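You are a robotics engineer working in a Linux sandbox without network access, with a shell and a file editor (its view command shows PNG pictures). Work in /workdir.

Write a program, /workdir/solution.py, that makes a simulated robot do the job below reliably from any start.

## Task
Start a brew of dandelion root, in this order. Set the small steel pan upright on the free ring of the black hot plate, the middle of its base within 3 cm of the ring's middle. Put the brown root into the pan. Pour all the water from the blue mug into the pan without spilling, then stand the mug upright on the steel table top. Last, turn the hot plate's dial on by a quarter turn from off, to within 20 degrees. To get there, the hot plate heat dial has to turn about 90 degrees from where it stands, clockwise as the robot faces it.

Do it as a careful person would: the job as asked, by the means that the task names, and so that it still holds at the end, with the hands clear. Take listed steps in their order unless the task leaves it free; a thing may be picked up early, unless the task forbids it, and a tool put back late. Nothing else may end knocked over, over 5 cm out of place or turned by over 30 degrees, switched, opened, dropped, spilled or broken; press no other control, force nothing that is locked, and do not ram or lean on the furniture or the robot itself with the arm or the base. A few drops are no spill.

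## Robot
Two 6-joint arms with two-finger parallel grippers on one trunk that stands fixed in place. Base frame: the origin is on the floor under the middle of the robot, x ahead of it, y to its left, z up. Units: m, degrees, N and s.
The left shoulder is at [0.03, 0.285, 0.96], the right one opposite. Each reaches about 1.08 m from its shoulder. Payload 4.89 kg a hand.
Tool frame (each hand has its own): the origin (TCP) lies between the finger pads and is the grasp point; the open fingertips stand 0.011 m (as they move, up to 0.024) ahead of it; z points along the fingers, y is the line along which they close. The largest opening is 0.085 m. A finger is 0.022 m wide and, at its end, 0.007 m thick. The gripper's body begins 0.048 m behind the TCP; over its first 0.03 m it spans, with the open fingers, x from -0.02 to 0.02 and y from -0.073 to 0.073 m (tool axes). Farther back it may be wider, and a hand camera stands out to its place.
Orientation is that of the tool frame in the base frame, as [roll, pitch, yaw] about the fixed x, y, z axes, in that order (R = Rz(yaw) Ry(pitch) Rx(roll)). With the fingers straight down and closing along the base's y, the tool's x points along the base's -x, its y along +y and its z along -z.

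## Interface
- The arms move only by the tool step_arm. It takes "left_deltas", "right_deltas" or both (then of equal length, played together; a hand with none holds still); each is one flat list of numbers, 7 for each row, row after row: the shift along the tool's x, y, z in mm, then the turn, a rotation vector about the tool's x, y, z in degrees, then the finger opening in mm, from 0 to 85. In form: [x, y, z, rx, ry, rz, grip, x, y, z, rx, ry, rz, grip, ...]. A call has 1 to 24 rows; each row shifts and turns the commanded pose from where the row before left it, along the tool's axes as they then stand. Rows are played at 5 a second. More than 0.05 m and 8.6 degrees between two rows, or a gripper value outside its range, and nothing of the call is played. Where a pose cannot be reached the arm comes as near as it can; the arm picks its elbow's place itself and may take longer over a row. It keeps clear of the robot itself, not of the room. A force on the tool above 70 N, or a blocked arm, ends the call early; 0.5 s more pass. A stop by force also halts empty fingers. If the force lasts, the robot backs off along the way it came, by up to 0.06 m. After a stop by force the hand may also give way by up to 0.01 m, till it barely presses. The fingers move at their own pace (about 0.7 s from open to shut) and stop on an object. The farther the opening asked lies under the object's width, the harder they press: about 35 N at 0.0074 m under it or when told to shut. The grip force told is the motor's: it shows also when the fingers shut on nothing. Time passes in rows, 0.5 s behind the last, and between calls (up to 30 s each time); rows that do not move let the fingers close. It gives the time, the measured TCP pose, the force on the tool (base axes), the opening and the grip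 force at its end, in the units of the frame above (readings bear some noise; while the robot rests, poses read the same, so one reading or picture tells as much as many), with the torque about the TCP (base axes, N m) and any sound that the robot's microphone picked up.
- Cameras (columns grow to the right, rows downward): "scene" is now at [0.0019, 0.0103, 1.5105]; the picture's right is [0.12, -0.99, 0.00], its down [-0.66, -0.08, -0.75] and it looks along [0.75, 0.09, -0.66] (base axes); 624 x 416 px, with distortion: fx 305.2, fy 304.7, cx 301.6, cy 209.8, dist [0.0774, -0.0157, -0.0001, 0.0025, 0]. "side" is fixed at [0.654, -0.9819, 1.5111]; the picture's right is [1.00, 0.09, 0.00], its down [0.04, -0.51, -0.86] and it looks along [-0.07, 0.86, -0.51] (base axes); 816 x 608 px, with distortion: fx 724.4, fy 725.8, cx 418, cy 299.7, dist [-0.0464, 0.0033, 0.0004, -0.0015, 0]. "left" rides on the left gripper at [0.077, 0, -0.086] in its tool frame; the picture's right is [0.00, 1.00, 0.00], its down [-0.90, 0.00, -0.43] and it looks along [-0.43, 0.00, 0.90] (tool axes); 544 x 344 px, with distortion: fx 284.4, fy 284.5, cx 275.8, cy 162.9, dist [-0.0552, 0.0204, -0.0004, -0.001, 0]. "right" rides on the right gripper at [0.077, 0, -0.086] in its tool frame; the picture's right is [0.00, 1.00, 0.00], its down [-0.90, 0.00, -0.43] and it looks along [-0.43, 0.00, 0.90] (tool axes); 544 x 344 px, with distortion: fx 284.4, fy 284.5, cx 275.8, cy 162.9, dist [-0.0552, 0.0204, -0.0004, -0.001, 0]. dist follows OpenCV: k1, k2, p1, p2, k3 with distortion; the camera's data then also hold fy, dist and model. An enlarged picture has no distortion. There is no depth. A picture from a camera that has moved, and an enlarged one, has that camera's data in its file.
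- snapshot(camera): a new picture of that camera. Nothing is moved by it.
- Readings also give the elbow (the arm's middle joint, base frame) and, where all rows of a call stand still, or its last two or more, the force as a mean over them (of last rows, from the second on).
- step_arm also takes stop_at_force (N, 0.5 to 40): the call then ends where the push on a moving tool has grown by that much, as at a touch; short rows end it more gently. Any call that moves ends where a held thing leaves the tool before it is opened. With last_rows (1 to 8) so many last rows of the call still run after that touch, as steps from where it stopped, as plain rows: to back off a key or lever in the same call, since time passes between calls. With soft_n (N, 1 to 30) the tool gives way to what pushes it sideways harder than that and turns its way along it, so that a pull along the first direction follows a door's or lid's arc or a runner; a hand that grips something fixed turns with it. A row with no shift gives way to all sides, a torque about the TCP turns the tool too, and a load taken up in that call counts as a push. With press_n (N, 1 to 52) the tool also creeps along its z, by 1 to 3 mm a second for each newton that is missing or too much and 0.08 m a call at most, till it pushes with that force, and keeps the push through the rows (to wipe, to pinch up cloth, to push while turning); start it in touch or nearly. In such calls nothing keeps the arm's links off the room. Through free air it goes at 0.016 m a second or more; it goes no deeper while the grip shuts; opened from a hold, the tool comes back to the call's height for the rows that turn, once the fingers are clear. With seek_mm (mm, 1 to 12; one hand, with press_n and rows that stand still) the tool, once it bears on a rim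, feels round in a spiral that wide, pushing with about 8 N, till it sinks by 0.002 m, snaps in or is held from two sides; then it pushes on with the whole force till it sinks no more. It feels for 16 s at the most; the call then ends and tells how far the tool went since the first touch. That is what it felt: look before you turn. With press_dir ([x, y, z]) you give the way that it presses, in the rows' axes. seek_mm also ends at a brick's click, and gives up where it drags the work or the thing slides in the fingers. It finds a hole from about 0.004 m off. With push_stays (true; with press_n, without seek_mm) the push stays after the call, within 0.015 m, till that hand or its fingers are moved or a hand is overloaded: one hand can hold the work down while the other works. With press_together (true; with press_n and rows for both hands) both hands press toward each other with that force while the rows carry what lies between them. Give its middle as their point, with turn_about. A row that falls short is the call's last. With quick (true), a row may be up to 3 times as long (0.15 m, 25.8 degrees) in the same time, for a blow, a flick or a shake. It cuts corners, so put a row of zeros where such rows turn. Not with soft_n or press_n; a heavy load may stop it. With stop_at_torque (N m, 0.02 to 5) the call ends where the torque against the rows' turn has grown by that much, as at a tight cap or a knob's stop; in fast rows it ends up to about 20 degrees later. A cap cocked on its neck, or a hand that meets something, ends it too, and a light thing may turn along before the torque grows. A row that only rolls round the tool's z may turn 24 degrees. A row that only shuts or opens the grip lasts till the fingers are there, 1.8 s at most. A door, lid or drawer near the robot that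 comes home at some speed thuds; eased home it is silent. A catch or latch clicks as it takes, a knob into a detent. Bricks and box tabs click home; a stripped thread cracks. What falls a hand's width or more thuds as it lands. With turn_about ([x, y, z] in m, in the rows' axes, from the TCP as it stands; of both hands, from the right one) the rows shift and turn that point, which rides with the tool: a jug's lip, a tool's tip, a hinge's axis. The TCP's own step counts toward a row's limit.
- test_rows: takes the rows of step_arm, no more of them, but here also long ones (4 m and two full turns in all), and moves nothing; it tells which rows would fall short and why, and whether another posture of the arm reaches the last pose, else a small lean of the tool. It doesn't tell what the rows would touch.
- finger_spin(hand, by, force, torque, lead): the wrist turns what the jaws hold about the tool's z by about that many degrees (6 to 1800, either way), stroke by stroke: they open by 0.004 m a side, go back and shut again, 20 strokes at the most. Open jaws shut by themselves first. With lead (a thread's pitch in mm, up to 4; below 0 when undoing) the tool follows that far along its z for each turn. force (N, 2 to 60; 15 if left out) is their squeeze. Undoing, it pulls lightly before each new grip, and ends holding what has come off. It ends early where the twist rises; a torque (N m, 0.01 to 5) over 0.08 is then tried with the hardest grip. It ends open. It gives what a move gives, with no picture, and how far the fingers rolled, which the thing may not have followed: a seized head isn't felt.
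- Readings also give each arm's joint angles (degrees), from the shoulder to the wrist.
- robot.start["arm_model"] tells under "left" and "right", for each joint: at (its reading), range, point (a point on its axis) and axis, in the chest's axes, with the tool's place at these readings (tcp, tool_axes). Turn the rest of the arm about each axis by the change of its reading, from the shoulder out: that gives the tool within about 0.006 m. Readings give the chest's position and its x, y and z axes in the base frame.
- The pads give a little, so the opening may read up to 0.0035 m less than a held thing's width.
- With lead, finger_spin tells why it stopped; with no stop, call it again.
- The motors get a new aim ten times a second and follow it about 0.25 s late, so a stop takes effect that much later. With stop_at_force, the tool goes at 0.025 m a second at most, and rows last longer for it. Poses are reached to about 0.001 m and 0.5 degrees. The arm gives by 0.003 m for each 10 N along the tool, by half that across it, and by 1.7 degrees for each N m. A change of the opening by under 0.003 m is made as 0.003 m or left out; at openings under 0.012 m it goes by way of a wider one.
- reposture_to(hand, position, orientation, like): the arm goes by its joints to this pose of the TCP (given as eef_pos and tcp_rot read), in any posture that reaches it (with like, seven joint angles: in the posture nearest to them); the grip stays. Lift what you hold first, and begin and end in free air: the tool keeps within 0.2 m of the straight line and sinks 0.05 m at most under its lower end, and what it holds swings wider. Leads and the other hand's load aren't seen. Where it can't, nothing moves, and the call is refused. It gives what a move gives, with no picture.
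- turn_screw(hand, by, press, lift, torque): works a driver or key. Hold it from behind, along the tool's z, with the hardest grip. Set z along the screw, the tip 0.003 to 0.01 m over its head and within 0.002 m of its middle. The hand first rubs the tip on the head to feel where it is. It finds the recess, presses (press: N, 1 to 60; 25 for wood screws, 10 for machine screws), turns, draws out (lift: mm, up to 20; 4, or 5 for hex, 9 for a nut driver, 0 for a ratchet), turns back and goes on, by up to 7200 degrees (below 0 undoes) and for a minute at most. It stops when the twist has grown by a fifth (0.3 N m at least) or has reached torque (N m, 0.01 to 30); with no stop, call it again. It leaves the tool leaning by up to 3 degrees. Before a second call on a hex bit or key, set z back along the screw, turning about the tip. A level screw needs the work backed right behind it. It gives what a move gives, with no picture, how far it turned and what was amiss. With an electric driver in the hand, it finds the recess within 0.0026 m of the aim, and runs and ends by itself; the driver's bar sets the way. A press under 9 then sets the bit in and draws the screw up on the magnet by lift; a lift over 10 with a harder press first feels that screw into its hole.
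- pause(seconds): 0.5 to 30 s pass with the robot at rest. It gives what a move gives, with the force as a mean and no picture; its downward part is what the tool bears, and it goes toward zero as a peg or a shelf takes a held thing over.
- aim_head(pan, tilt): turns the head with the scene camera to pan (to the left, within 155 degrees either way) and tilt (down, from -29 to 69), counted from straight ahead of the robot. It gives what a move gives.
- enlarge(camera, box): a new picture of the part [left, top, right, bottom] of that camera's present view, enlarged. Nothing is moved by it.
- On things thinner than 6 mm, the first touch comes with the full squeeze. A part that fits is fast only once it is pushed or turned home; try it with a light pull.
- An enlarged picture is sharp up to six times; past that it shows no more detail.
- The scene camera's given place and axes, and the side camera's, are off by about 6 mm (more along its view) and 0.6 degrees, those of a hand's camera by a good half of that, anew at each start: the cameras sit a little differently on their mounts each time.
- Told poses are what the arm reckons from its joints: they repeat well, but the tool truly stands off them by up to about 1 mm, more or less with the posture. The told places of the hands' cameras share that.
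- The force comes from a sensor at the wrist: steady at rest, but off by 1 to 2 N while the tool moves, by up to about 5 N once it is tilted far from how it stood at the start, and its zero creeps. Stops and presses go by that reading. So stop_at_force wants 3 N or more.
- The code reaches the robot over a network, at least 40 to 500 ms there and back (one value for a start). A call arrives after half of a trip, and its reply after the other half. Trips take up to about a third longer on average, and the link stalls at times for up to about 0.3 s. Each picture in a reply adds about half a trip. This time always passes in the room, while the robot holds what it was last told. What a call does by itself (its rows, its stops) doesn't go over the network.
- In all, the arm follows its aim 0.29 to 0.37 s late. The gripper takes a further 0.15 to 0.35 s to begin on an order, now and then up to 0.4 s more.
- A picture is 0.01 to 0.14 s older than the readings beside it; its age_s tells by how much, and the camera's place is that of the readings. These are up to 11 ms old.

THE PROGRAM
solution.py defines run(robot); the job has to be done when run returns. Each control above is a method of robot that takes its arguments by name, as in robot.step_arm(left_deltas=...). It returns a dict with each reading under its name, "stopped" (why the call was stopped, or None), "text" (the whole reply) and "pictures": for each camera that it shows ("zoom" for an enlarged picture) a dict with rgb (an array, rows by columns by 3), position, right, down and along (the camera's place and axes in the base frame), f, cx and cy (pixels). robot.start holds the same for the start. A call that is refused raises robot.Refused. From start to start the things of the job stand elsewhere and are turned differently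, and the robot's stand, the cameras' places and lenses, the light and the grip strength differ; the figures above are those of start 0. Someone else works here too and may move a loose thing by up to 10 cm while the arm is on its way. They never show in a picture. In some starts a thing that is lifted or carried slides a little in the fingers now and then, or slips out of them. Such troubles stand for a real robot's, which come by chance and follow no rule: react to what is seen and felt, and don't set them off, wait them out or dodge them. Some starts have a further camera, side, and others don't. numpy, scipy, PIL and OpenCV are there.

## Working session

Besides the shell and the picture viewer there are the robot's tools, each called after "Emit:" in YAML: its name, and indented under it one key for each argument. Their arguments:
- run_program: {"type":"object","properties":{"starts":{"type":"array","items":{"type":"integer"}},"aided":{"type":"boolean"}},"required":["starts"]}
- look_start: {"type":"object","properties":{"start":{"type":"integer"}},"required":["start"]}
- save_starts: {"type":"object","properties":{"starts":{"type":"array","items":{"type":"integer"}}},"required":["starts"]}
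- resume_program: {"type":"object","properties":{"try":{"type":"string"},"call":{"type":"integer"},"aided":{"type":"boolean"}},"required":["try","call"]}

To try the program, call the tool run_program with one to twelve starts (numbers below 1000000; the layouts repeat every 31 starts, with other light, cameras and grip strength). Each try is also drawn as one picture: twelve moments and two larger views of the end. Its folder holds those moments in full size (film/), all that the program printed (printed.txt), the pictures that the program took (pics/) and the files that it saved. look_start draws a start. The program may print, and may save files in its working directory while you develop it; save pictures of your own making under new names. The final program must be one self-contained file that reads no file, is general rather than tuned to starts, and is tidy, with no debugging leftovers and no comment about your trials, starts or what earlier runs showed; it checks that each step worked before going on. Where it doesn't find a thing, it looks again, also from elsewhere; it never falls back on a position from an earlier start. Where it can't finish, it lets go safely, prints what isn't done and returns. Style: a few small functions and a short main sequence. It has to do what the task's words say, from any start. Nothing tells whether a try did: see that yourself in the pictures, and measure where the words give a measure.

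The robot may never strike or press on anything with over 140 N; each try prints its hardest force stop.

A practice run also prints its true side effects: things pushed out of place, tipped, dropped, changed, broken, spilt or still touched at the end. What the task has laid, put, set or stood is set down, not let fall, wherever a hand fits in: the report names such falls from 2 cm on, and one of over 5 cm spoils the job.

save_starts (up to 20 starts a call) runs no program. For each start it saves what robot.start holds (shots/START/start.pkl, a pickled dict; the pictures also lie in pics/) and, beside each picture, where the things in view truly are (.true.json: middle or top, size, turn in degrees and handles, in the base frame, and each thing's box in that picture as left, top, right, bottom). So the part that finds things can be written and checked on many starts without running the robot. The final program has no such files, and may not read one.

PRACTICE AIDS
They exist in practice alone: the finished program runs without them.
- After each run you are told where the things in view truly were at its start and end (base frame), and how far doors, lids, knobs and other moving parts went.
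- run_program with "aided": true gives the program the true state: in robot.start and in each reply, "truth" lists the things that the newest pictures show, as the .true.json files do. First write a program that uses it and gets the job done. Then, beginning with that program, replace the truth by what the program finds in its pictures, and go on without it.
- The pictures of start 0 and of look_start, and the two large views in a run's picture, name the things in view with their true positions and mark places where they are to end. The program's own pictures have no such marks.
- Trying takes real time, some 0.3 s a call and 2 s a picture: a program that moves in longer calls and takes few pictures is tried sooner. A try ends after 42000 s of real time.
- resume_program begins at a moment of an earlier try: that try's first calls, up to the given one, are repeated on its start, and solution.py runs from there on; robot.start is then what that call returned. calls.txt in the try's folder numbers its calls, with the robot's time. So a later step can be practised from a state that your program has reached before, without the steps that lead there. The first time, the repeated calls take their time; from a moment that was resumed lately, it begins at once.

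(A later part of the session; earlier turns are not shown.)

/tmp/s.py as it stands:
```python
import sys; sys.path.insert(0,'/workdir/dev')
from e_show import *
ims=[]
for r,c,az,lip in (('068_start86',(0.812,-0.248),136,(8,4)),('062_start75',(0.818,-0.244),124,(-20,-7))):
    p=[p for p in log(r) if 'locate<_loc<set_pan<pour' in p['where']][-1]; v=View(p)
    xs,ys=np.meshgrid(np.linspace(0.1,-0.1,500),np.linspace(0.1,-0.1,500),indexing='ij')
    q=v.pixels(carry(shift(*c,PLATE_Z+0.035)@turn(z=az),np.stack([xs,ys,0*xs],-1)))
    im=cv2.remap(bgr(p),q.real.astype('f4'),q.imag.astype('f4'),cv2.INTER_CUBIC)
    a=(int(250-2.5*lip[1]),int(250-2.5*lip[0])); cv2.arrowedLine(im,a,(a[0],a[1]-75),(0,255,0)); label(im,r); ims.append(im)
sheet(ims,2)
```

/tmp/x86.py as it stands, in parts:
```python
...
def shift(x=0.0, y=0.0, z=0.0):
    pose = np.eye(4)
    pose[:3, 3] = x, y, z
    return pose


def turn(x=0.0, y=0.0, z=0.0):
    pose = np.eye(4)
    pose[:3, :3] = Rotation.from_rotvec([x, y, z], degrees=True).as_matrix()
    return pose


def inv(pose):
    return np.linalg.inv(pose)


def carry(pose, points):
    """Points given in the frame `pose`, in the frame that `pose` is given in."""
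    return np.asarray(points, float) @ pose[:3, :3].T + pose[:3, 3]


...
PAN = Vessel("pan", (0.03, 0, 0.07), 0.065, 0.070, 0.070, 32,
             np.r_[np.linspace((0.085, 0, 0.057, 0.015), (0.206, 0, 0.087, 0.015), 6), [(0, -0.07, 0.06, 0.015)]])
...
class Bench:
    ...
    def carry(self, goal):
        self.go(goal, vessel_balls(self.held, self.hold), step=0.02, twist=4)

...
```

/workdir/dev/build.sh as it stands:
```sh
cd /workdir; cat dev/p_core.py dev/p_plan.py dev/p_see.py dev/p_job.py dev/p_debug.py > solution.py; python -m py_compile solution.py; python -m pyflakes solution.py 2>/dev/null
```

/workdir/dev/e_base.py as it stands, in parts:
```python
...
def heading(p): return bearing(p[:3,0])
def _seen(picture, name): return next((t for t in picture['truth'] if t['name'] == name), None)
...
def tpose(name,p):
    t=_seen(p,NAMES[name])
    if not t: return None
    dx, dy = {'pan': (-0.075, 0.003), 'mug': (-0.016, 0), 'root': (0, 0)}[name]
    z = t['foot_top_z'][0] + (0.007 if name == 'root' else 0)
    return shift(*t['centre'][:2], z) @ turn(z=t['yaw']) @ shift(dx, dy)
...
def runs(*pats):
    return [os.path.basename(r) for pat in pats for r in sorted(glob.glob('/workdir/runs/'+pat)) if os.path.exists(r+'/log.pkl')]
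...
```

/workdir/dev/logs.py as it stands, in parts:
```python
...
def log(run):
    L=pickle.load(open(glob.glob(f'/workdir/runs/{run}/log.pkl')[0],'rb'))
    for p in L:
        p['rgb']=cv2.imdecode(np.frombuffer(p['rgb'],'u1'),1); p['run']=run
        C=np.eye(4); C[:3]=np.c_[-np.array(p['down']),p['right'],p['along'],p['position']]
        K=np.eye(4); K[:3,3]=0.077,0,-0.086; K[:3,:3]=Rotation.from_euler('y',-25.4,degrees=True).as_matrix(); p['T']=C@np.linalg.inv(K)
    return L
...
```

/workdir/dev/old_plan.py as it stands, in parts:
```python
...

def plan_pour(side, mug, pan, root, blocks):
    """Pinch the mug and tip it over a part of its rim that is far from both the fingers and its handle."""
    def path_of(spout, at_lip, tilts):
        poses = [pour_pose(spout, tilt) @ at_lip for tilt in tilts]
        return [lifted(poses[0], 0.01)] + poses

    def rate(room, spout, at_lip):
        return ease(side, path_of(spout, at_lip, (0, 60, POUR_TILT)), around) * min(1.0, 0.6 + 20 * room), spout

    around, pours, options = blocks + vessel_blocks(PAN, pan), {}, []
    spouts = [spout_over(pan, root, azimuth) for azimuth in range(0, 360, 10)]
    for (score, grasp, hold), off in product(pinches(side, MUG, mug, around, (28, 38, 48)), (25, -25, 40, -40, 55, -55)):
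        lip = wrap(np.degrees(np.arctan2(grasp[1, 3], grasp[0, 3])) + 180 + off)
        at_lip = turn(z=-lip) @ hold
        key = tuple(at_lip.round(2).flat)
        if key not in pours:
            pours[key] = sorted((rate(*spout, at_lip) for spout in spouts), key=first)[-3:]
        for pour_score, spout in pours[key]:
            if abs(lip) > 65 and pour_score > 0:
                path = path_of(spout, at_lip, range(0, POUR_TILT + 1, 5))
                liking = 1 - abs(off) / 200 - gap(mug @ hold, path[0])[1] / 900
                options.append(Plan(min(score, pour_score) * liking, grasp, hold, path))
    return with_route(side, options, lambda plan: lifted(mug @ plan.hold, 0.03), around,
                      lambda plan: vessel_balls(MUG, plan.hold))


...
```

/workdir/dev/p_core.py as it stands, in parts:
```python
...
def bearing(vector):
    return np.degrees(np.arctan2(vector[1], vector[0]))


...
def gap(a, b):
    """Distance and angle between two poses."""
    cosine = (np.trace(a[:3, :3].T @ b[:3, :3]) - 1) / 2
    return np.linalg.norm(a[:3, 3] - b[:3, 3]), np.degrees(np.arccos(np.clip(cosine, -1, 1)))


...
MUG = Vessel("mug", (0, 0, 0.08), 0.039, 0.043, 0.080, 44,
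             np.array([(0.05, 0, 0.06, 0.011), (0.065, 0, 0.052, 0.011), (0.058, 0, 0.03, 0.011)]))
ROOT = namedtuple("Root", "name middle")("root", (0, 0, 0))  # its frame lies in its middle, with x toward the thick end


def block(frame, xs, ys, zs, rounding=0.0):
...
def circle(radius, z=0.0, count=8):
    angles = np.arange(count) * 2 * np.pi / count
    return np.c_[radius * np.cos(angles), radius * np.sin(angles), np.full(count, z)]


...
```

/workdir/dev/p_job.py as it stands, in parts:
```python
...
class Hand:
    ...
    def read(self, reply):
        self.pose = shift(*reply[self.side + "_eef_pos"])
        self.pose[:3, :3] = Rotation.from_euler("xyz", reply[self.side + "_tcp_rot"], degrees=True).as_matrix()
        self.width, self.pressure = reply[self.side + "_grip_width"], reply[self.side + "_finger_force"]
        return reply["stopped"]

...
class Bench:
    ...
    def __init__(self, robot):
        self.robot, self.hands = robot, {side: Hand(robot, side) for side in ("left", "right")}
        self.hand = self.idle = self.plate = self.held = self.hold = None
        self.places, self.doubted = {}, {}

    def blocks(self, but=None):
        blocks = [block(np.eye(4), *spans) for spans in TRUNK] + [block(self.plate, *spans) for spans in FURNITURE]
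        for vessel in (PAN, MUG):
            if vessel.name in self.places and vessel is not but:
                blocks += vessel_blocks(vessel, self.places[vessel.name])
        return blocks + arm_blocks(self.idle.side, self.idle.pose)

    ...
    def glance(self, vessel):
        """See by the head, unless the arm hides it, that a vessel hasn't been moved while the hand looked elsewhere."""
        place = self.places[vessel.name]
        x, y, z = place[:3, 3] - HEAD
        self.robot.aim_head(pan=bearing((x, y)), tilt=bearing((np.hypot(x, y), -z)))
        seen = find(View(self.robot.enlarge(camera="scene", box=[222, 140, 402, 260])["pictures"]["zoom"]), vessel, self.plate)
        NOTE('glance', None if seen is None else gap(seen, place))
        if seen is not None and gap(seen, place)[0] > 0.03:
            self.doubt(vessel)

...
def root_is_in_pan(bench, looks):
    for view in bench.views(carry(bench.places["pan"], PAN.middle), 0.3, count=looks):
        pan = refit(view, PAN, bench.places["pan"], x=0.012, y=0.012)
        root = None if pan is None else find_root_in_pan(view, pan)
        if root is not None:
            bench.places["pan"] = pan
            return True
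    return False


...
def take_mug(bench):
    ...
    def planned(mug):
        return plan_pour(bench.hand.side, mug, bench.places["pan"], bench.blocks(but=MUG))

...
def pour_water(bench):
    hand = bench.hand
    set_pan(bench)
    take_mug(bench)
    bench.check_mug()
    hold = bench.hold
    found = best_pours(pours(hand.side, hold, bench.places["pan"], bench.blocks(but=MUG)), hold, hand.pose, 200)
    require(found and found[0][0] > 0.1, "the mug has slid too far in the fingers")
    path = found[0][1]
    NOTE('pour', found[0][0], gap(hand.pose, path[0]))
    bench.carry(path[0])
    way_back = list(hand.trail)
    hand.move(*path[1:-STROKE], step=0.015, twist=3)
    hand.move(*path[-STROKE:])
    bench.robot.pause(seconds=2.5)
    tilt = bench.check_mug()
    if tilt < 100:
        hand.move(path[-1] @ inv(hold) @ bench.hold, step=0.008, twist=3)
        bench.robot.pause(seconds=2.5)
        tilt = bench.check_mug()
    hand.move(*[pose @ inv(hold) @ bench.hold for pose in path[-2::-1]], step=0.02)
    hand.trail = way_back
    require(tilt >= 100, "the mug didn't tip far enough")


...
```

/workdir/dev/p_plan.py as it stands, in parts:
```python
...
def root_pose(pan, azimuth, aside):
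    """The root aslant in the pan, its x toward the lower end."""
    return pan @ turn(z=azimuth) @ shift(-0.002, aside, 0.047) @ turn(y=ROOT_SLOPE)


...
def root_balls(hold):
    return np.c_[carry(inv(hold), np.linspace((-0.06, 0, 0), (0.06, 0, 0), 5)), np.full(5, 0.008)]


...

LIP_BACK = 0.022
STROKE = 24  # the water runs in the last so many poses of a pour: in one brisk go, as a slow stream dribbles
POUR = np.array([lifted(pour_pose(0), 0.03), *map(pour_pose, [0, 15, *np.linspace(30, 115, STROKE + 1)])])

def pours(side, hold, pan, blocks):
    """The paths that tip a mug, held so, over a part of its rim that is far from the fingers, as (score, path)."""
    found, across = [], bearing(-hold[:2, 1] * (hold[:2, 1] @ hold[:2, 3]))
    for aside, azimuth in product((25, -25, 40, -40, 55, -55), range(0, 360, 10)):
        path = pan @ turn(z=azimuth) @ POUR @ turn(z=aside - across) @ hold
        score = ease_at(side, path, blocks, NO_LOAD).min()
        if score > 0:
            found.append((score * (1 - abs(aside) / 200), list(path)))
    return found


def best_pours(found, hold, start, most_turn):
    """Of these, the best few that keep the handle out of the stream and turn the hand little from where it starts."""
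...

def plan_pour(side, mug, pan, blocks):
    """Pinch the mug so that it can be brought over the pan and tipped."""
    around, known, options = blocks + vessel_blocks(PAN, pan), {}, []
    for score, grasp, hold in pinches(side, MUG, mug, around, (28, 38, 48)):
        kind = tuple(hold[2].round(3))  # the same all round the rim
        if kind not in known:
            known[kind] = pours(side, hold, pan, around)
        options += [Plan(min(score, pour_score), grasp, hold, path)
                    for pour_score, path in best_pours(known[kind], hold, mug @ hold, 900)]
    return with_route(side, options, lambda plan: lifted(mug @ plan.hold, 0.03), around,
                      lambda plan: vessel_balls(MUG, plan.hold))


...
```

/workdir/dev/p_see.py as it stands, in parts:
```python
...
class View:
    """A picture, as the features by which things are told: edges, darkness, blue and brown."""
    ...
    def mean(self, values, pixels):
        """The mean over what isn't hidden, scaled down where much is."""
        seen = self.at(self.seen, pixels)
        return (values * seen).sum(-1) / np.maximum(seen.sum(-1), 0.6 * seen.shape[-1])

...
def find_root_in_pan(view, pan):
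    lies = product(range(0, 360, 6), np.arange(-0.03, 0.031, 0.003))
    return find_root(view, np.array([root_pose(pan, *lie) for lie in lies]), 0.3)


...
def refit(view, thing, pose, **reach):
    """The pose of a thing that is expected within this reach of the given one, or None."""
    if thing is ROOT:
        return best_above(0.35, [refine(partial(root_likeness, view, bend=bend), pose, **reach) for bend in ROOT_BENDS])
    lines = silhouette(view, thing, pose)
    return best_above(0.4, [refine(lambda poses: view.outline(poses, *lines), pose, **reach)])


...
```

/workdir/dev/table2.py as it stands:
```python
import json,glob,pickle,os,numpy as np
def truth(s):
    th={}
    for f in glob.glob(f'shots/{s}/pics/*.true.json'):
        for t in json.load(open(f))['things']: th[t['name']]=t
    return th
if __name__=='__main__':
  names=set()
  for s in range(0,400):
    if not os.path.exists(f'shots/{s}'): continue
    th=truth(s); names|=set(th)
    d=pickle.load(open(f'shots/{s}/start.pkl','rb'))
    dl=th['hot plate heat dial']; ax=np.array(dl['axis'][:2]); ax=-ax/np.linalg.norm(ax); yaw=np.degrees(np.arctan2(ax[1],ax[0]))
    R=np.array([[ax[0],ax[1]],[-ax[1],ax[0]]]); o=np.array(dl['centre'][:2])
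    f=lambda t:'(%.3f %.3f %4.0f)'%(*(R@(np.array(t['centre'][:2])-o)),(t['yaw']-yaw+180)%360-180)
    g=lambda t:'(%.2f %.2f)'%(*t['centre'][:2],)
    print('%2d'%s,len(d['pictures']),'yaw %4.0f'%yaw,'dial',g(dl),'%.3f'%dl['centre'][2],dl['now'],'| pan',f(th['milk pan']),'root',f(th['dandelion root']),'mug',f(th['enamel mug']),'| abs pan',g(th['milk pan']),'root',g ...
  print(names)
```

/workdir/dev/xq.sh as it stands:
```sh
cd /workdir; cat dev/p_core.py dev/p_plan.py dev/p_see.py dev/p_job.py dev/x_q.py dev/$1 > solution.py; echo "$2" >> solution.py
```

```bash
cd /workdir; cat dev/p_see.py
```

```text
# ---------------------------------------------------------------- seeing: models of the things are matched to pictures


def blur(image, sigma):
    return cv2.GaussianBlur(image, (0, 0), sigma)


class View:
    """A picture, as the features by which things are told: edges, darkness, blue and brown."""

    def __init__(self, picture, opening=None):
        self.picture, self.eye = picture, np.array(picture["position"])
        self.axes = np.array([picture["right"], picture["down"], picture["along"]])
        logs = np.log(blur(picture["rgb"].astype("f4"), 0.7) + 25)
        red, green, blue = logs.transpose(2, 0, 1)
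        self.dark, self.blue = -logs.mean(2), blue - np.maximum(red, green)
        self.brown = np.minimum(blur(green - blue, 0.8), 3 * blur(red - green, 0.8))
        self.seen = np.pad(np.ones(np.subtract(red.shape, 4), "f4"), 2)
        for sign in (1, -1) if opening is not None else ():
            self.hide_finger(sign, opening / 2)
        down, right = np.gradient(logs, axis=(0, 1))
        slope = np.mean((right + 1j * down) ** 2, axis=2)  # squared, so that light-to-dark counts like dark-to-light
        size = np.sqrt(np.abs(slope))
        edges = slope / (size + 1e-6) / (blur(size, 4) + 0.015)
        self.edges = blur(edges.real, 1.0) + 1j * blur(edges.imag, 1.0)

    def hide_finger(self, sign, aside):
        tool = np.eye(4)
        tool[:3] = np.c_[-self.axes[1], self.axes[0], self.axes[2], self.eye]
        tip = 0.026 - 7 * aside ** 2
        pad = [(x, aside + y, z) for x in (-0.012, 0.012) for y in (-0.001, 0.008) for z in (tip, tip - 0.04)]
        links = [(x, y, z) for x in (-0.014, 0.014) for y, z in (
            (aside, tip - 0.04), (aside + 0.024, tip - 0.034), (0.07, -0.06), (0.0, -0.062))]
        for corners in (pad, links):
            pixels = self.pixels(carry(tool @ inv(CAMERA), np.multiply(corners, (1, sign, 1))))
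            cv2.fillConvexPoly(self.seen, cv2.convexHull(np.c_[pixels.real, pixels.imag].astype("i4")), 0)

    def scale(self, points):
        """Pixels to the metre at these points."""
        return self.picture["f"] / np.maximum((points - self.eye) @ self.axes[2], 0.01)

    def pixels(self, points):
        """Where points show, as column + 1j * row."""
        camera, local = self.picture, (points - self.eye) @ self.axes.T
        x, y = (np.clip(local[..., k] / np.maximum(local[..., 2], 1e-3), -1.5, 1.5) for k in (0, 1))
        (k1, k2, p1, p2, k3), r2 = camera.get("dist", [0] * 5), x * x + y * y
        bulge = 1 + r2 * (k1 + r2 * (k2 + r2 * k3)) + 2 * (p1 * y + p2 * x)
        return (camera["cx"] + camera["f"] * (x * bulge + p2 * r2)
                + 1j * (camera["cy"] + camera.get("fy", camera["f"]) * (y * bulge + p1 * r2)))

    def at(self, image, pixels):
        return image[np.clip(pixels.imag + 0.5, 0, image.shape[0] - 1).astype(int),
                     np.clip(pixels.real + 0.5, 0, image.shape[1] - 1).astype(int)]

    def spots(self, height, step):
        """The points at this height that show at every so many pixels."""
        rows, columns = np.mgrid[0:self.seen.shape[0]:step, 0:self.seen.shape[1]:step].reshape(2, -1)
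        camera = self.picture
        rays = np.c_[columns - camera["cx"], rows - camera["cy"], np.full(len(rows), camera["f"])] @ self.axes
        rays = rays[rays[:, 2] < -0.25 * camera["f"]]
        return self.eye + rays * (height - self.eye[2]) / rays[:, 2:]

    def mean(self, values, pixels):
        """The mean over what isn't hidden, scaled down where much is."""
        seen = self.at(self.seen, pixels)
        return (values * seen).sum(-1) / np.maximum(seen.sum(-1), 0.6 * seen.shape[-1])

    def outline(self, poses, *lines):
        """For each pose, how well the picture's edges follow these lines of a model."""
        traces = [self.pixels(placed(poses, line)) for line in lines]
        middles = np.hstack([(trace[:, 1:] + trace[:, :-1]) / 2 for trace in traces])
        courses = np.hstack([np.diff(trace) for trace in traces]) + 1e-9
        return self.mean(np.minimum(-(self.at(self.edges, middles) * courses.conj() / courses).real, 1.5), middles)

    def rod(self, feature, poses, line, radii, cap):
        """For each pose, by how much a rod along this line stands out in a feature from what lies on both sides of it."""
        points = placed(poses, line)
        trace = self.pixels(points)
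        course, half = np.gradient(trace, axis=1) + 1e-9, radii * self.scale(points)
        across = 1j * course / np.abs(course)
        inside = np.mean([self.at(feature, trace + across * half * k) for k in (-0.6, 0, 0.6)], 0)
        left, right = (self.at(feature, trace + across * (1.15 * half + 2.5) * k) for k in (-1, 1))
        return self.mean(np.clip((inside - np.maximum(left, right)) / cap, -1, 1), trace)


def peaks(score, poses, count, apart=0.012):
    """The best few of these poses that aren't next to a better one."""
    scores = np.concatenate([[]] + [score(poses[k:k + 5000]) for k in range(0, len(poses), 5000)])
    while count and len(poses):
        best, count = poses[scores.argmax()], count - 1
        yield best
        far = np.linalg.norm(poses[:, :3, 3] - best[:3, 3], axis=1) > apart
        poses, scores = poses[far], scores[far]


def refine(score, pose, **reach):
    """The best pose within this reach of the given one, as (score, pose)."""
    for part in (1, 0.25, 0.08):
        poses = pose @ nudges(**{way: np.linspace(-far, far, 9) * part for way, far in reach.items()})
        scores = score(poses)
        pose = poses[scores.argmax()]
    return scores.max(), pose


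def best_above(least, fits):
    score, pose = max(fits, key=first, default=(0, None))
    NOTE('fit', score)
    return pose if score > least else None


def best_heading(score, pose):
    return next(peaks(score, pose @ nudges(yaw=np.arange(0, 360, 2)), 1))


def hoop(radius, z, count=32):
    return circle(radius, z, count)[[*range(count), 0]]


PLATE_TOP = [np.linspace((*a, PLATE_Z), (*b, PLATE_Z), 17) for a, b in (
    ((-0.176, -0.14), (0.143, -0.14)), ((0.143, -0.14), (0.143, 0.14)),
    ((0.143, 0.14), (-0.176, 0.14)), ((-0.176, 0.14), (-0.176, -0.14)))]


def find_plate(view):
    """The hot plate's frame, by the two circles of its ring and the outline of its top."""
    def ring(poses):
        return view.outline(poses, hoop(0.104, PLATE_Z), hoop(0.044, PLATE_Z, 16))

    def whole(poses):
        return np.sqrt(np.maximum(ring(poses), 0) * np.maximum(view.outline(poses, *PLATE_TOP), 0))

    spots = view.spots(PLATE_Z, 2) * (1, 1, 0)
    spots = spots[np.linalg.norm(spots, axis=1) < 1.3]
    found = [refine(whole, best_heading(whole, refine(ring, pose, x=0.006, y=0.006)[1]), x=0.003, y=0.003, yaw=3)
             for pose in peaks(ring, poses_at(spots), 5)]
    return best_above(0.8, found)


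def sides(line, half_widths):
    return [line + np.outer(half_widths, (0, sign, 0)) for sign in (1, -1)]


RIMS = {"pan": hoop(0.0695, 0.07), "mug": hoop(0.0425, 0.078)}
PAN_HANDLE = np.linspace((0.075, 0, 0.055), (0.2, 0, 0.086), 16), np.interp(range(16), (4, 12), (0.0105, 0.015))
ROOT_BENDS = (-1.1, 0, 1.1)
MUG_HANDLE = carry(shift(0.05, 0, 0.045) @ turn(x=90), circle(0.022, count=16)[[4, 3, 2, 1, 0, 15]]), np.full(6, 0.0075)


def find_vessel(view, vessel, spots, guess):
    """A vessel that stands on one of these spots, by its rim and its handle."""
    def rim(poses):
        return view.outline(poses, RIMS[vessel.name])

    def handle(poses):
        if vessel is MUG:
            return 0.4 * view.outline(poses, *sides(*MUG_HANDLE)) + view.rod(view.blue, poses, *MUG_HANDLE, 0.25)
        return 0.6 * (view.outline(poses, *sides(*PAN_HANDLE)) + view.rod(view.dark, poses, *PAN_HANDLE, 0.35).clip(0))

    fits = [refine(rim, pose, x=0.005, y=0.005) for pose in peaks(rim, poses_at(spots), 8)]
    for rim_score, pose in sorted(fits, key=first, reverse=True):
        pose = best_heading(handle, pose)
        handle_score = handle(pose[None])[0]
        skin = view.at(view.blue, view.pixels(carry(pose, np.r_[circle(MUG.wall, 0.04, 16), MUG_HANDLE[0]])))
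        is_blue = np.sort(skin)[-5:].mean() > np.median(view.blue) + 0.14
        if rim_score > 0.7: NOTE(vessel.name, rim_score, handle_score, np.sort(skin)[-5:].mean() - np.median(view.blue))
        if rim_score < (0.72 if handle_score > 0.8 else 0.85) or vessel is MUG and not is_blue:
            continue
        if handle_score > 0.33 or vessel is MUG and guess is None:
            return pose
        if vessel is PAN and guess is not None and gap(pose, guess)[0] < 0.02:  # a black handle over the black plate
            return shift(*(pose - guess)[:3, 3]) @ guess
    return None


def root_likeness(view, poses, bend=0.0):
    along = np.linspace(-0.063, 0.063, 15)
    line, radii = np.c_[along, bend * (along - 0.015) ** 2, 0 * along], 0.005 + 0.043 * along
    brown = view.rod(view.brown, poses, line[6:], radii[6:], 0.25)
    shape = view.outline(poses, *sides(line, radii)) + view.rod(view.dark, poses, line, radii, 0.5)
    return np.sqrt(np.maximum(brown, 0) * np.maximum(shape, 0))


def find_root(view, poses, least):
    """The root near one of these poses: a tapered, slightly bent rod that is darker and browner than its ground."""
    return best_above(least, [refine(partial(root_likeness, view, bend=bend), pose @ turn(z=flip), x=0.024, y=0.004, yaw=8)
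                              for pose in peaks(partial(root_likeness, view), poses, 3, 0.04)
                              for bend in ROOT_BENDS for flip in (0, 180)])


def find_root_in_pan(view, pan):
    lies = product(range(0, 360, 6), np.arange(-0.03, 0.031, 0.003))
    return find_root(view, np.array([root_pose(pan, *lie) for lie in lies]), 0.3)


def footholds(view, plate, height):
    """The places on the table and on the hot plate above which something at this height would show."""
    found = []
    for level in (TABLE_Z, PLATE_Z):
        spots = view.spots(level + height, 2) - (0, 0, height)
        x, y, _ = carry(inv(plate), spots).T
        on_plate, in_oven = (abs(x + 0.0165) < 0.16) & (abs(y) < 0.14), (x > -0.125) & (y > 0.425)
        found.append(spots[(abs(x) < 0.288) & (y > -0.25) & (y < 0.9) & ~in_oven & (on_plate == (level == PLATE_Z))])
    return np.concatenate(found)


def find(view, thing, plate, guess=None):
    """The pose of a thing on the table or the hot plate, or None. A close look at a guess has to be surer."""
    if thing is not ROOT:
        return find_vessel(view, thing, footholds(view, plate, thing.height), guess)
    spots = footholds(view, plate, 0.007) + (0, 0, 0.007)
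    browner = view.at(view.brown - blur(view.brown, 8), view.pixels(spots))
    poses = poses_at(spots[np.argsort(browner)[-400:]])[:, None] @ nudges(yaw=np.arange(0, 360, 10))
    return find_root(view, poses.reshape(-1, 4, 4), 0.5 if guess is None else 0.62)


def silhouette(view, vessel, pose):
    """The lines of a vessel that show from the camera: its rim, the near side of its foot and its two flanks."""
    x, y, _ = carry(inv(pose), view.eye)
    angles = np.arctan2(y, x) + np.arccos(min(vessel.wall / np.hypot(x, y), 1)) * np.linspace(-1, 1, 13)
    foot = np.c_[vessel.wall * np.cos(angles), vessel.wall * np.sin(angles), np.full(13, 0.003)]
    flanks = [np.linspace(end, end + (0, 0, vessel.height - 0.01), 9) for end in foot[[0, -1]]]
    return [RIMS[vessel.name], foot * (0.97, 0.97, 1)] + flanks


def refit(view, thing, pose, **reach):
    """The pose of a thing that is expected within this reach of the given one, or None."""
    if thing is ROOT:
        return best_above(0.35, [refine(partial(root_likeness, view, bend=bend), pose, **reach) for bend in ROOT_BENDS])
    lines = silhouette(view, thing, pose)
    return best_above(0.4, [refine(lambda poses: view.outline(poses, *lines), pose, **reach)])


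def facing(point, poses):
    """These poses of a round thing, each turned about its own z to have x toward a point."""
    return poses @ nudges(yaw=bearing(np.einsum("nij,ni->jn", poses[:, :3, :3], point - poses[:, :3, 3])))


def find_held_mug(view, mug, tool):
    """The mug in the fingers, where it may have slid and turned from this pose: by its outline and its blue side."""
    rim, foot, *flanks = silhouette(view, MUG, facing(view.eye, mug[None])[0])
    blue = np.clip(view.blue - np.median(view.blue[view.seen == 0]), 0, 0.2) / 0.2  # bluer than the fingers
    grip = tool @ shift(z=0.01)

    def blueness(poses, out):
        wider = 1 + np.array([out, out, 0]) / MUG.wall
        pixels = view.pixels(placed(poses, np.r_[foot - (0, 0, out), foot + (0, 0, 0.07 + out), np.vstack(flanks) * wider]))
        return view.mean(view.at(blue, pixels), pixels)

    def likeness(poses):
        poses = facing(view.eye, poses)
        contrast = np.mean([blueness(poses, -out) - blueness(poses, out) for out in (0.002, 0.006, 0.015)], 0)
        askew = np.linalg.det((inv(poses) @ grip)[:, :2, [1, 3]])  # pinching fingers close toward the mug's axis
        return contrast + view.outline(poses, rim, foot, *flanks) - 0.2 * (askew / 0.01) ** 2

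    random, middle = np.random.default_rng(0), np.zeros(6)
    spread = np.diag(np.square([0.008, 0.001, 0.012, 8, 14, 6]))
    for _ in range(14):
        slides = random.multivariate_normal(middle, spread, 1200)
        poses = grip @ poses_at(slides[:, :3], slides[:, 3:]) @ inv(grip) @ mug
        scores = likeness(poses)
        best = slides[np.argsort(scores)[-60:]]
        middle, spread = best.mean(0), 1.4 * np.cov(best.T)
    seen = poses[scores.argmax()]
    return best_above(0.85, [(scores.max(), seen @ turn(z=-bearing((inv(mug) @ seen)[:3, 0])))])


def find_dial(view, plate):
    """The dial, turned about its x as its bar stands, or None."""
    face = carry(shift(-0.014) @ turn(y=90), hoop(0.0155, 0))
    bar = sides(np.linspace((-0.023, 0, -0.014), (-0.023, 0, 0.014), 17), np.full(17, 0.0038))

    def likeness(poses):
        return (view.outline(poses, face) + view.outline(poses, *bar)) / 2

    shifts = np.arange(-0.012, 0.0121, 0.0008)
    poses = plate @ DIAL @ nudges(y=shifts, z=shifts, roll=np.arange(-40, 140, 5))
    return best_above(0.45, [refine(likeness, pose, y=0.001, z=0.001, roll=6) for pose in peaks(likeness, poses, 3, 0.002)])
```

```bash
cd /workdir; cat dev/logs.py dev/e_base.py dev/e_lip.py dev/x_mk.py dev/x_y.sh dev/dbg.sh; cat dev/t_plan.py | head -50; ls runs | tail -45 | tr '\n' ' '
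```

```text
import sys,pickle,glob; sys.path.insert(0,'/workdir/dev')
import numpy as np,cv2
from scipy.spatial.transform import Rotation
from mont import mont
def log(run):
    L=pickle.load(open(glob.glob(f'/workdir/runs/{run}/log.pkl')[0],'rb'))
    for p in L:
        p['rgb']=cv2.imdecode(np.frombuffer(p['rgb'],'u1'),1); p['run']=run
        C=np.eye(4); C[:3]=np.c_[-np.array(p['down']),p['right'],p['along'],p['position']]
        K=np.eye(4); K[:3,3]=0.077,0,-0.086; K[:3,:3]=Rotation.from_euler('y',-25.4,degrees=True).as_matrix(); p['T']=C@np.linalg.inv(K)
    return L
def bgr(p): return np.ascontiguousarray(p['rgb'][:,:,::-1])
import sys,time,os,glob; sys.path.insert(0,'/workdir/dev')
exec(''.join(open('/workdir/dev/%s.py'%p).read() for p in('p_core','p_plan','p_see')))
from logs import log,bgr
import pickle
def NOTE(*a): pass
def heading(p): return bearing(p[:3,0])
def _seen(picture, name): return next((t for t in picture['truth'] if t['name'] == name), None)
NAMES = {'pan': 'milk pan', 'mug': 'enamel mug', 'root': 'dandelion root'}
def tpose(name,p):
    t=_seen(p,NAMES[name])
    if not t: return None
    dx, dy = {'pan': (-0.075, 0.003), 'mug': (-0.016, 0), 'root': (0, 0)}[name]
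    z = t['foot_top_z'][0] + (0.007 if name == 'root' else 0)
    return shift(*t['centre'][:2], z) @ turn(z=t['yaw']) @ shift(dx, dy)
def tplate(L):
    for p in L:
      for t in p['truth']:
        if t['name'] == 'hot plate heat dial':
            return shift(*t['centre'][:2]) @ turn(z=round(np.degrees(np.arctan2(-t['axis'][1], -t['axis'][0])))) @ shift(0.196, 0.08)
def runs(*pats):
    return [os.path.basename(r) for pat in pats for r in sorted(glob.glob('/workdir/runs/'+pat)) if os.path.exists(r+'/log.pkl')]
def err(a,b):
    d=inv(b)@a; return '(%4.1f %4.1f %4.1f)'%(d[0,3]*1000,d[1,3]*1000,heading(d))
def draw(im,view,pose,*lines,col=(0,255,0),k=1):
    for l in lines:
        for q in view.pixels(carry(pose,l)): cv2.circle(im,(int((q.real+.5)*k),int((q.imag+.5)*k)),1,col,-1)
from e_show import *
from e_base import _seen
for r in runs(*sys.argv[1:]):
  L=log(r)
  for p in L:
    t=_seen(p,'enamel mug')
    if 'check_mug<pour_water' in p['where'] and t and t['tilt']>80:
        pan=rt=None
        for q in L:
            if q['call']<p['call'] and _seen(q,'dandelion root'): rt=_seen(q,'dandelion root')
            if q['call']<p['call'] and _seen(q,'milk pan'): pan=tpose('pan',q)
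        v=View(p,p['width']); best=None
        for wall in (1,-1):
          for lean in (28,38,48):
            spot=shift(0.00008*lean,wall*MUG.wall,0.058+0.00022*lean)@turn(x=-wall*HANG)@aim(0,lean)@shift(z=-0.005); E=p['T']@inv(spot)
            if np.linalg.norm(carry(E,(0,0,.04))-t['centre'])<(best[0] if best else 9): best=np.linalg.norm(carry(E,(0,0,.04))-t['centre']),E
        P=find_held_mug(v,best[1],p['T'])
        if P is None: print(r,'none'); continue
        rim=carry(P,circle(0.043,0.08,360)); lip=rim[rim[:,2].argmin()]; d=P[:3,2]*(1,1,0); d/=np.linalg.norm(d); F=shift(*pan[:3,3])@turn(z=bearing(d))
        R=inv(F)@shift(*rt['centre'])@turn(z=rt['yaw'])
        T=inv(F)@p['T']
        print(r[4:],'az',round(bearing(d)),'lip',(carry(inv(F),lip)*1000).round(),'tilt',round(np.degrees(np.arccos(P[2,2]))),t['tilt'],'root',(R[:3,3]*1000).round(),round(heading(R)), 'tcp',(T[:3,3]*1000).round(),'body',(carry(T,(0,0,-0.11))*1000).round(),'cam',(carry(T,(0.08,0,-0.098))*1000).round())
# usage: python dev/x_mk.py RUN 'python body'  -> solution.py that pours from the moment before the tipping
import sys; sys.path.insert(0,'/workdir/dev')
from logs import log
import numpy as np
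L=log(sys.argv[1]); P=[p for p in L if 'check_mug<pour_water' in p['where']]
last=P[-1]
src=''.join(open('/workdir/dev/%s.py'%p).read() for p in('p_core','p_plan','p_see','p_job'))
src+='''
def NOTE(*a): pass
from scipy.optimize import least_squares
T1=np.array(%r); PANXY=%r
def old_pose(t): return shift(-0.009,0,0.09+0.08*max(0,np.cos(np.radians(t))))@turn(y=t)@shift(-MUG.rim,0,-MUG.height)
OLD0=lifted(shift(-0.009,0,0.07+0.1)@shift(-MUG.rim,0,-MUG.height),0.03); OLD1=shift(-0.009,0,0.09)@turn(y=115)@shift(-MUG.rim,0,-MUG.height)
def setup(robot):
    hand=Hand(robot,'left' if robot.start['left_grip_width']<0.03 else 'right'); hand.grip=0
    def frame(p): return shift(p[0],p[1],PLATE_Z)@turn(z=p[2])
    def res(p): return ((frame(p)@OLD1@inv(OLD0)@inv(frame(p))@hand.pose-T1)[:3]*(0.1,0.1,0.1,1)).ravel()
    s=min((least_squares(res,[*hand.pose[:2,3],a]) for a in (0,120,240)),key=lambda s:s.cost)
    F=frame(s.x); F=F@shift(y=carry(inv(F),PANXY+[0])[1]); H=inv(F@OLD0)@hand.pose
    return hand,F,H
def run(robot):
    hand,F,H=setup(robot)
'''%(last['T'].tolist(),[t['top'][:2] for p in L for t in p['truth'] if t['name']=='pan'][-1])
src+=''.join('    '+l+'\n' for l in sys.argv[2].split('\n'))
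open('/workdir/solution.py','w').write(src)
print('resume at call',last['call']-4)
# usage: sh dev/x_y.sh RUN dx dy [pose function]
python dev/x_mk.py $1 "T=np.linspace(30,115,25)
path=[F@shift($2,$3)@${4:-old_pose}(t)@H for t in [0,15,*T]]
hand.move(*path[:-STROKE], step=0.015, twist=3)
print(hand.play(path[-STROKE:])); robot.pause(seconds=2.5)"
grep -v "truth" /workdir/runs/$1/debug.txt | grep -v "@ guesses" | grep -v centred | sed 's/^ *//; s/^\. //; s/ *fit / /; s/<[a-z_<]*$//' | tr '\n' ';' | cut -c1-${2:-2500}; echo
import sys,time; sys.path.insert(0,'/workdir/dev')
exec(open('/workdir/dev/p_core.py').read()+open('/workdir/dev/p_plan.py').read())
from table2 import truth
def heading(p): return bearing(p[:3,0])
def layout(s):
    th=truth(s); dl=th['hot plate heat dial']; yaw=round(np.degrees(np.arctan2(-dl['axis'][1],-dl['axis'][0])))
    T=shift(*dl['centre'][:2])@turn(z=yaw)@shift(0.196,0.08)
    f=lambda t,dx,dy=0,z=0.9:shift(*t['centre'][:2],z)@turn(z=t['yaw'])@shift(dx,dy)
    return T,f(th['milk pan'],-0.075,0.003),f(th['enamel mug'],-0.016),f(th['dandelion root'],0,0,0.907)
def desc(T,P):
    P=inv(T)@P; y=P[:3,1]; az=np.degrees(np.arctan2(-y[0],y[1])); z=(turn(z=-az)@P)[:3,2]
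    return 'az%4.0f ln%3.0f tl%3.0f'%(az,np.degrees(np.arctan2(z[0],-z[2])),np.degrees(np.arcsin(y[2])))
if __name__=='__main__':
  for s in (range(31) if len(sys.argv)<2 else map(int,sys.argv[1:])):
    t0=time.time()
    T,pan,mug,root=layout(s); B=[block(T,*f) for f in FURNITURE]+[block(np.eye(4),*f) for f in TRUNK]
    side='left' if T[1,3]>0 else 'right'
    o={'left':'right','right':'left'}[side]; B+=arm_blocks(o,parked(o))
    p=plan_carry(side,PAN,pan,ring_places(T),B+vessel_blocks(MUG,mug)); line='%2d pan '%s
    if not p: print(line.replace(' tl  0','').replace(' tl -0',''),'NONE'); continue
    on=p.path[-1]@inv(p.hold); line+='%.2f at%4.0f%s ->%4.0f'%(p.score,np.degrees(np.arctan2(p.grasp[1,3],p.grasp[0,3])),desc(T,pan@p.grasp)[6:12],heading(inv(T)@on))
    r=plan_root(side,root,on,B+vessel_blocks(MUG,mug)); laid=r.path[-1]@inv(r.hold) if r else on
    line+=' | root '+('%.2f %s at %.3f > %s'%(r.score,desc(T,root@r.grasp),(r.hold@shift(z=0.024))[0,3],desc(T,r.path[-1])) if r else 'NONE')
    m=plan_pour(side,mug,on,B)
    line+=' | mug '+('%.2f %s > %s'%(m.score,desc(T,mug@m.grasp),desc(T,m.path[0])) if m else 'NONE')
    if not m or m.score<0.3:
        c=plan_carry(side,MUG,mug,table_places(T),B+vessel_blocks(PAN,on)); 
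        if c: m=plan_pour(side,c.path[-1]@inv(c.hold),on,B); line+=' STAGE %.2f %s then %.2f'%(c.score,desc(T,mug@c.grasp),m.score)
        else: line+=' STAGE NONE'
    #line+=' | dial %.2f'%ease(side,[dial_pose(T,a) for a in(-45,0,45)],B[:1]+B[4:]+vessel_blocks(PAN,on)+vessel_blocks(MUG,mug))
    print(line.replace(' tl  0','').replace(' tl -0',''),'%.0fs'%(time.time()-t0),flush=True)
056_start34 057_start34 058_start34 059_start34 060_start34 061_start34 062_start66 062_start67 062_start68 062_start69 062_start70 062_start71 062_start72 062_start73 062_start74 062_start75 062_start76 062_start77 063_start75 064_start75 065_start75 066_start75 067_start75 068_start78 068_start79 068_start80 068_start81 068_start82 068_start83 068_start84 068_start85 068_start86 068_start87 068_start88 068_start89 069_start86 070_start86 071_start86 072_start86 073_start86 074_start86 075_start86 076_start86 077_start86 078_start86 
```

```bash
cd /workdir; cat > dev/e_rip.py <<'E'
from e_base import *
from e_base import _seen
for r in runs(*sys.argv[1:]):
  L=log(r)
  for p in L[::-1]:
    if 'root_is_in_pan' in p['where'] and _seen(p,'dandelion root'):
        v=View(p,p['width']); t=_seen(p,'dandelion root'); tp=tpose('pan',p)
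        pan=refit(v,PAN,tp,x=0.012,y=0.012); R=find_root_in_pan(v,pan)
        if R is None: print(r,'none'); break
        T=shift(*t['centre'])@turn(z=t['yaw']); d=inv(T)@R
        print(r[4:],'true rel pan',(carry(inv(T),tp[:3,3])*-1000).round(),'tilt',t['tilt'],'err',(d[:3,3]*1000).round(),round(heading(d)),'slant',round(np.degrees(np.arccos(-v.axes[2][2]))))
        break
E
cd dev; python e_rip.py '062*' '068*'
```

```text
start66 true rel pan [-6. 13. 39.] tilt 90 err [ 4. -3.  6.] 3 slant 10
start67 true rel pan [ 1. -4. 40.] tilt 58 err [10. -4. -0.] 17 slant 10
start68 true rel pan [-4. -5. 45.] tilt 31 err [8. 1. 1.] 1 slant 10
start69 true rel pan [ -5. -12.  45.] tilt 32 err [2. 3. 2.] 1 slant 25
start70 true rel pan [-5.  7. 39.] tilt 90 err [14. -4.  4.] 6 slant 10
start71 true rel pan [-2. -8. 45.] tilt 30 err [ 2.  5. -1.] 1 slant 10
start72 true rel pan [-6. -4. 39.] tilt 90 err [-6. -3. 14.] 4 slant 35
start73 true rel pan [-6. 10. 39.] tilt 90 err [10. -3.  4.] 5 slant 10
start74 true rel pan [-7. 16. 40.] tilt 89 err [ 4. -4.  4.] 3 slant 10
start75 true rel pan [-6.  6. 39.] tilt 90 err [ 4. -2. 12.] 5 slant 10
start76 true rel pan [-3.  2. 45.] tilt 30 err [ 8.  2. -5.] -1 slant 10
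start77 true rel pan [-13.   9.  47.] tilt 32 err [7. 2. 2.] 0 slant 10
start78 true rel pan [-8.  5. 45.] tilt 31 err [7. 4. 1.] -1 slant 10
start79 true rel pan [-5.  9. 45.] tilt 31 err [-1.  7.  5.] 5 slant 10
start80 true rel pan [-3. 11. 45.] tilt 30 err [ 4.  2. -0.] 0 slant 10
start81 true rel pan [-2. -3. 44.] tilt 29 err [17.  5.  2.] 1 slant 10
start82 true rel pan [-4. -1. 41.] tilt 64 err [ 5. -0.  4.] 1 slant 10
start83 true rel pan [-0. -4. 40.] tilt 59 err [ 1. -1. -3.] 1 slant 10
start84 true rel pan [ -6. -10.  46.] tilt 31 err [ 8. -0. -1.] -1 slant 10
start85 true rel pan [-4. -7. 45.] tilt 30 err [-2.  0.  4.] -1 slant 10
start86 true rel pan [ -5. -11.  46.] tilt 31 err [ 8. -1. -1.] 1 slant 10
start87 true rel pan [-4.  1. 38.] tilt 98 err [ 5. -7. 10.] 3 slant 10
start88 true rel pan [-4. -2. 39.] tilt 90 err [11. -3.  1.] 2 slant 10
start89 true rel pan [-6.  3. 45.] tilt 30 err [ 4. -0.  0.] 0 slant 10
```

```bash
cd /workdir; python - <<'E'
import re
s=open('dev/p_plan.py').read()
s=s.replace('''def pours(side, hold, pan, blocks):
    """The paths that tip a mug, held so, over a part of its rim that is far from the fingers, as (score, path)."""
    found, across = [], bearing(-hold[:2, 1] * (hold[:2, 1] @ hold[:2, 3]))
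    for aside, azimuth in product((25, -25, 40, -40, 55, -55), range(0, 360, 10)):
        path = pan @ turn(z=azimuth) @ POUR @ turn(z=aside - across) @ hold
''','''def beside_root(frame, root):
    """The frame of a pour, shifted sideways so that the stream keeps off the root, from which it could splash."""
    body = carry(inv(frame) @ root, ROOT_LINE)

    def room(y):
        stream = np.linspace((-LIP_BACK, y, 0), (0.03, y, 0), 6)
        return np.linalg.norm((stream[:, None] - body)[..., :2], axis=2).min(1).clip(0, 0.028).mean() - abs(y) / 5

    return frame @ shift(y=max((0, -0.013, 0.013, -0.026, 0.026), key=room))


def pours(side, hold, pan, root, blocks):
    """The paths that tip a mug, held so, over a part of its rim that is far from the fingers, as (score, path)."""
    found, across = [], bearing(-hold[:2, 1] * (hold[:2, 1] @ hold[:2, 3]))
    frames = [beside_root(pan @ turn(z=azimuth), pan @ root) for azimuth in range(0, 360, 10)]
    for aside, frame in product((25, -25, 40, -40, 55, -55), frames):
        path = frame @ POUR @ turn(z=aside - across) @ hold
''')
s=s.replace('def plan_pour(side, mug, pan, blocks):','def plan_pour(side, mug, pan, root, blocks):').replace('pours(side, hold, pan, around)','pours(side, hold, pan, root, around)')
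s=s.replace('''    return np.c_[carry(inv(hold), np.linspace((-0.06, 0, 0), (0.06, 0, 0), 5)), np.full(5, 0.008)]''','''    return np.c_[carry(inv(hold), ROOT_LINE[::3]), np.full(5, 0.008)]''')
s=s.replace('LIP_BACK = 0.022','LIP_BACK = 0.019')
open('dev/p_plan.py','w').write(s)
s=open('dev/p_core.py').read()
s=s.replace('''with x toward the thick end
''','''with x toward the thick end
ROOT_LINE = np.linspace((-0.06, 0, 0), (0.06, 0, 0), 13)
''')
open('dev/p_core.py','w').write(s)
s=open('dev/p_job.py').read()
s=s.replace('''            bench.places["pan"] = pan
            return True''','''            bench.places["pan"], bench.root_in_pan = pan, inv(pan) @ root
            return True''')
s=s.replace('self.held = self.hold = None','self.held = self.hold = self.root_in_pan = None')
s=s.replace('plan_pour(bench.hand.side, mug, bench.places["pan"], bench.blocks(but=MUG))','plan_pour(bench.hand.side, mug, bench.places["pan"], bench.root_in_pan, bench.blocks(but=MUG))')
s=s.replace('''    found = best_pours(pours(hand.side, hold, bench.places["pan"], bench.blocks(but=MUG)), hold, hand.pose, 200)
''','''    found = pours(hand.side, hold, bench.places["pan"], bench.root_in_pan, bench.blocks(but=MUG))
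    found = best_pours(found, hold, hand.pose, 200)
''')
s=s.replace("gap(seen, place)[0] > 0.03:","gap(seen, place)[0] > 0.04:")
open('dev/p_job.py','w').write(s)
s=open('dev/t_plan.py').read()
s=s.replace('plan_pour(side,mug,on,B)','plan_pour(side,mug,on,inv(on)@laid,B)').replace('plan_pour(side,c.path[-1]@inv(c.hold),on,B)','plan_pour(side,c.path[-1]@inv(c.hold),on,inv(on)@laid,B)')
open('dev/t_plan.py','w').write(s)
E
cat > dev/t_clear.py <<'E'
exec(open('/workdir/dev/p_core.py').read()+open('/workdir/dev/p_plan.py').read())
body=np.vstack([circle(0.039 if z<0.075 else 0.043,z,72) for z in np.linspace(0,0.08,17)])
rim=circle(0.07,0.07,180)
for dx,dy in ((0,0),(0,.026),(-.01,.034),(.02,.034)):
    c=[np.linalg.norm(carry(shift(dx,dy)@P,body)[:,None]-rim,axis=2).min() for P in POUR[::3]]
    print(dx,dy,(np.array(c)*1000).round())
for az in (0,20,40,60,90):
    print(az,[beside_root(np.eye(4),root_pose(np.eye(4),az,a))[1,3] for a in (-.015,-.008,0,.008,.015)])
E
python dev/t_clear.py; (python dev/t_plan.py $(seq 0 15) > /tmp/a.txt & python dev/t_plan.py $(seq 16 30) > /tmp/b.txt; wait); cat /tmp/a.txt /tmp/b.txt | sed 's/ pan.*| mug//'
```

```text
0 0 [48. 21. 20. 18. 20. 21. 22. 25. 34. 42.]
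0 0.026 [48. 20. 21. 20. 22. 22. 22. 25. 30. 30.]
-0.01 0.034 [48. 22. 27. 28. 27. 26. 24. 24. 24. 24.]
0.02 0.034 [48. 22. 20. 12. 13. 17. 20. 26. 28. 27.]
0 [np.float64(0.013), np.float64(0.026), np.float64(-0.026), np.float64(-0.026), np.float64(-0.013)]
20 [np.float64(0.026), np.float64(0.026), np.float64(-0.026), np.float64(-0.026), np.float64(-0.013)]
40 [np.float64(0.026), np.float64(0.026), np.float64(-0.026), np.float64(-0.026), np.float64(-0.026)]
60 [np.float64(0.0), np.float64(0.0), np.float64(0.0), np.float64(-0.026), np.float64(-0.026)]
90 [np.float64(0.0), np.float64(0.0), np.float64(0.0), np.float64(0.0), np.float64(0.0)]
 0 0.72 az  -9 ln 48 > az  65 ln 48 tl  6 3s
 1 0.52 az 102 ln 48 > az  55 ln 48 tl  7 3s
 2 0.51 az  70 ln 48 > az -40 ln 48 tl -6 2s
 3 0.34 az -21 ln 48 > az  70 ln 48 tl  7 4s
 4 0.63 az  51 ln 48 > az  75 ln 48 tl  6 3s
 5 0.57 az  78 ln 48 > az -30 ln 48 tl -6 3s
 6 0.72 az -15 ln 48 > az  70 ln 48 tl  6 3s
 7 0.37 az -43 ln 48 > az  75 ln 48 tl  6 3s
 8 0.50 az  34 ln 48 > az  60 ln 48 tl  6 2s
 9 0.52 az 102 ln 48 > az  55 ln 48 tl  6 2s
10 0.58 az -59 ln 48 > az  60 ln 48 tl  6 2s
11 0.70 az  59 ln 48 > az  70 ln 48 tl  6 2s
12 0.53 az  24 ln 48 > az  60 ln 48 tl  6 2s
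13 0.72 az  -1 ln 48 > az  70 ln 48 tl  6 2s
14 0.77 az  41 ln 28 > az  10 ln 28 tl -6 5s
15 0.70 az  42 ln 48 > az  70 ln 48 tl  6 3s
16 0.24 az  36 ln 48 > az  55 ln 48 tl  7 STAGE 0.78 az  24 ln 42 then 0.49 5s
17 0.57 az  20 ln 48 > az  60 ln 48 tl  6 3s
18 0.43 az  41 ln 48 > az  55 ln 48 tl  6 3s
19 0.37 az  36 ln 48 > az -55 ln 48 tl -6 3s
20 0.45 az   7 ln 48 > az  70 ln 48 tl  6 3s
21 0.27 az  35 ln 48 > az -45 ln 48 tl -6 STAGE 0.60 az  23 ln 42 then 0.63 5s
22 0.54 az  47 ln 48 > az  75 ln 48 tl  6 3s
23 0.74 az  90 ln 48 > az  65 ln 48 tl  6 2s
24 0.56 az  26 ln 48 > az  70 ln 48 tl  6 2s
25 0.50 az -21 ln 48 > az  60 ln 48 tl  6 2s
26 0.64 az -11 ln 48 > az  70 ln 48 tl  7 2s
27 0.70 az  90 ln 48 > az  25 ln 48 tl  7 2s
28 0.32 az  55 ln 48 > az  55 ln 48 tl  7 4s
29 0.53 az -65 ln 28 > az -85 ln 28 tl  7 6s
30 0.49 az  20 ln 48 > az -30 ln 48 tl -7 3s
```

```bash
cd /workdir; sh dev/build.sh; tail -3 solution.py | cut -c1-80
```

```text
        sys.stdout.close(); sys.stdout = out
        print(''.join(l for l in open('debug.txt') if 'again' in l or 'Stopping'
        pickle.dump(spy.log, open('log.pkl', 'wb'))
```

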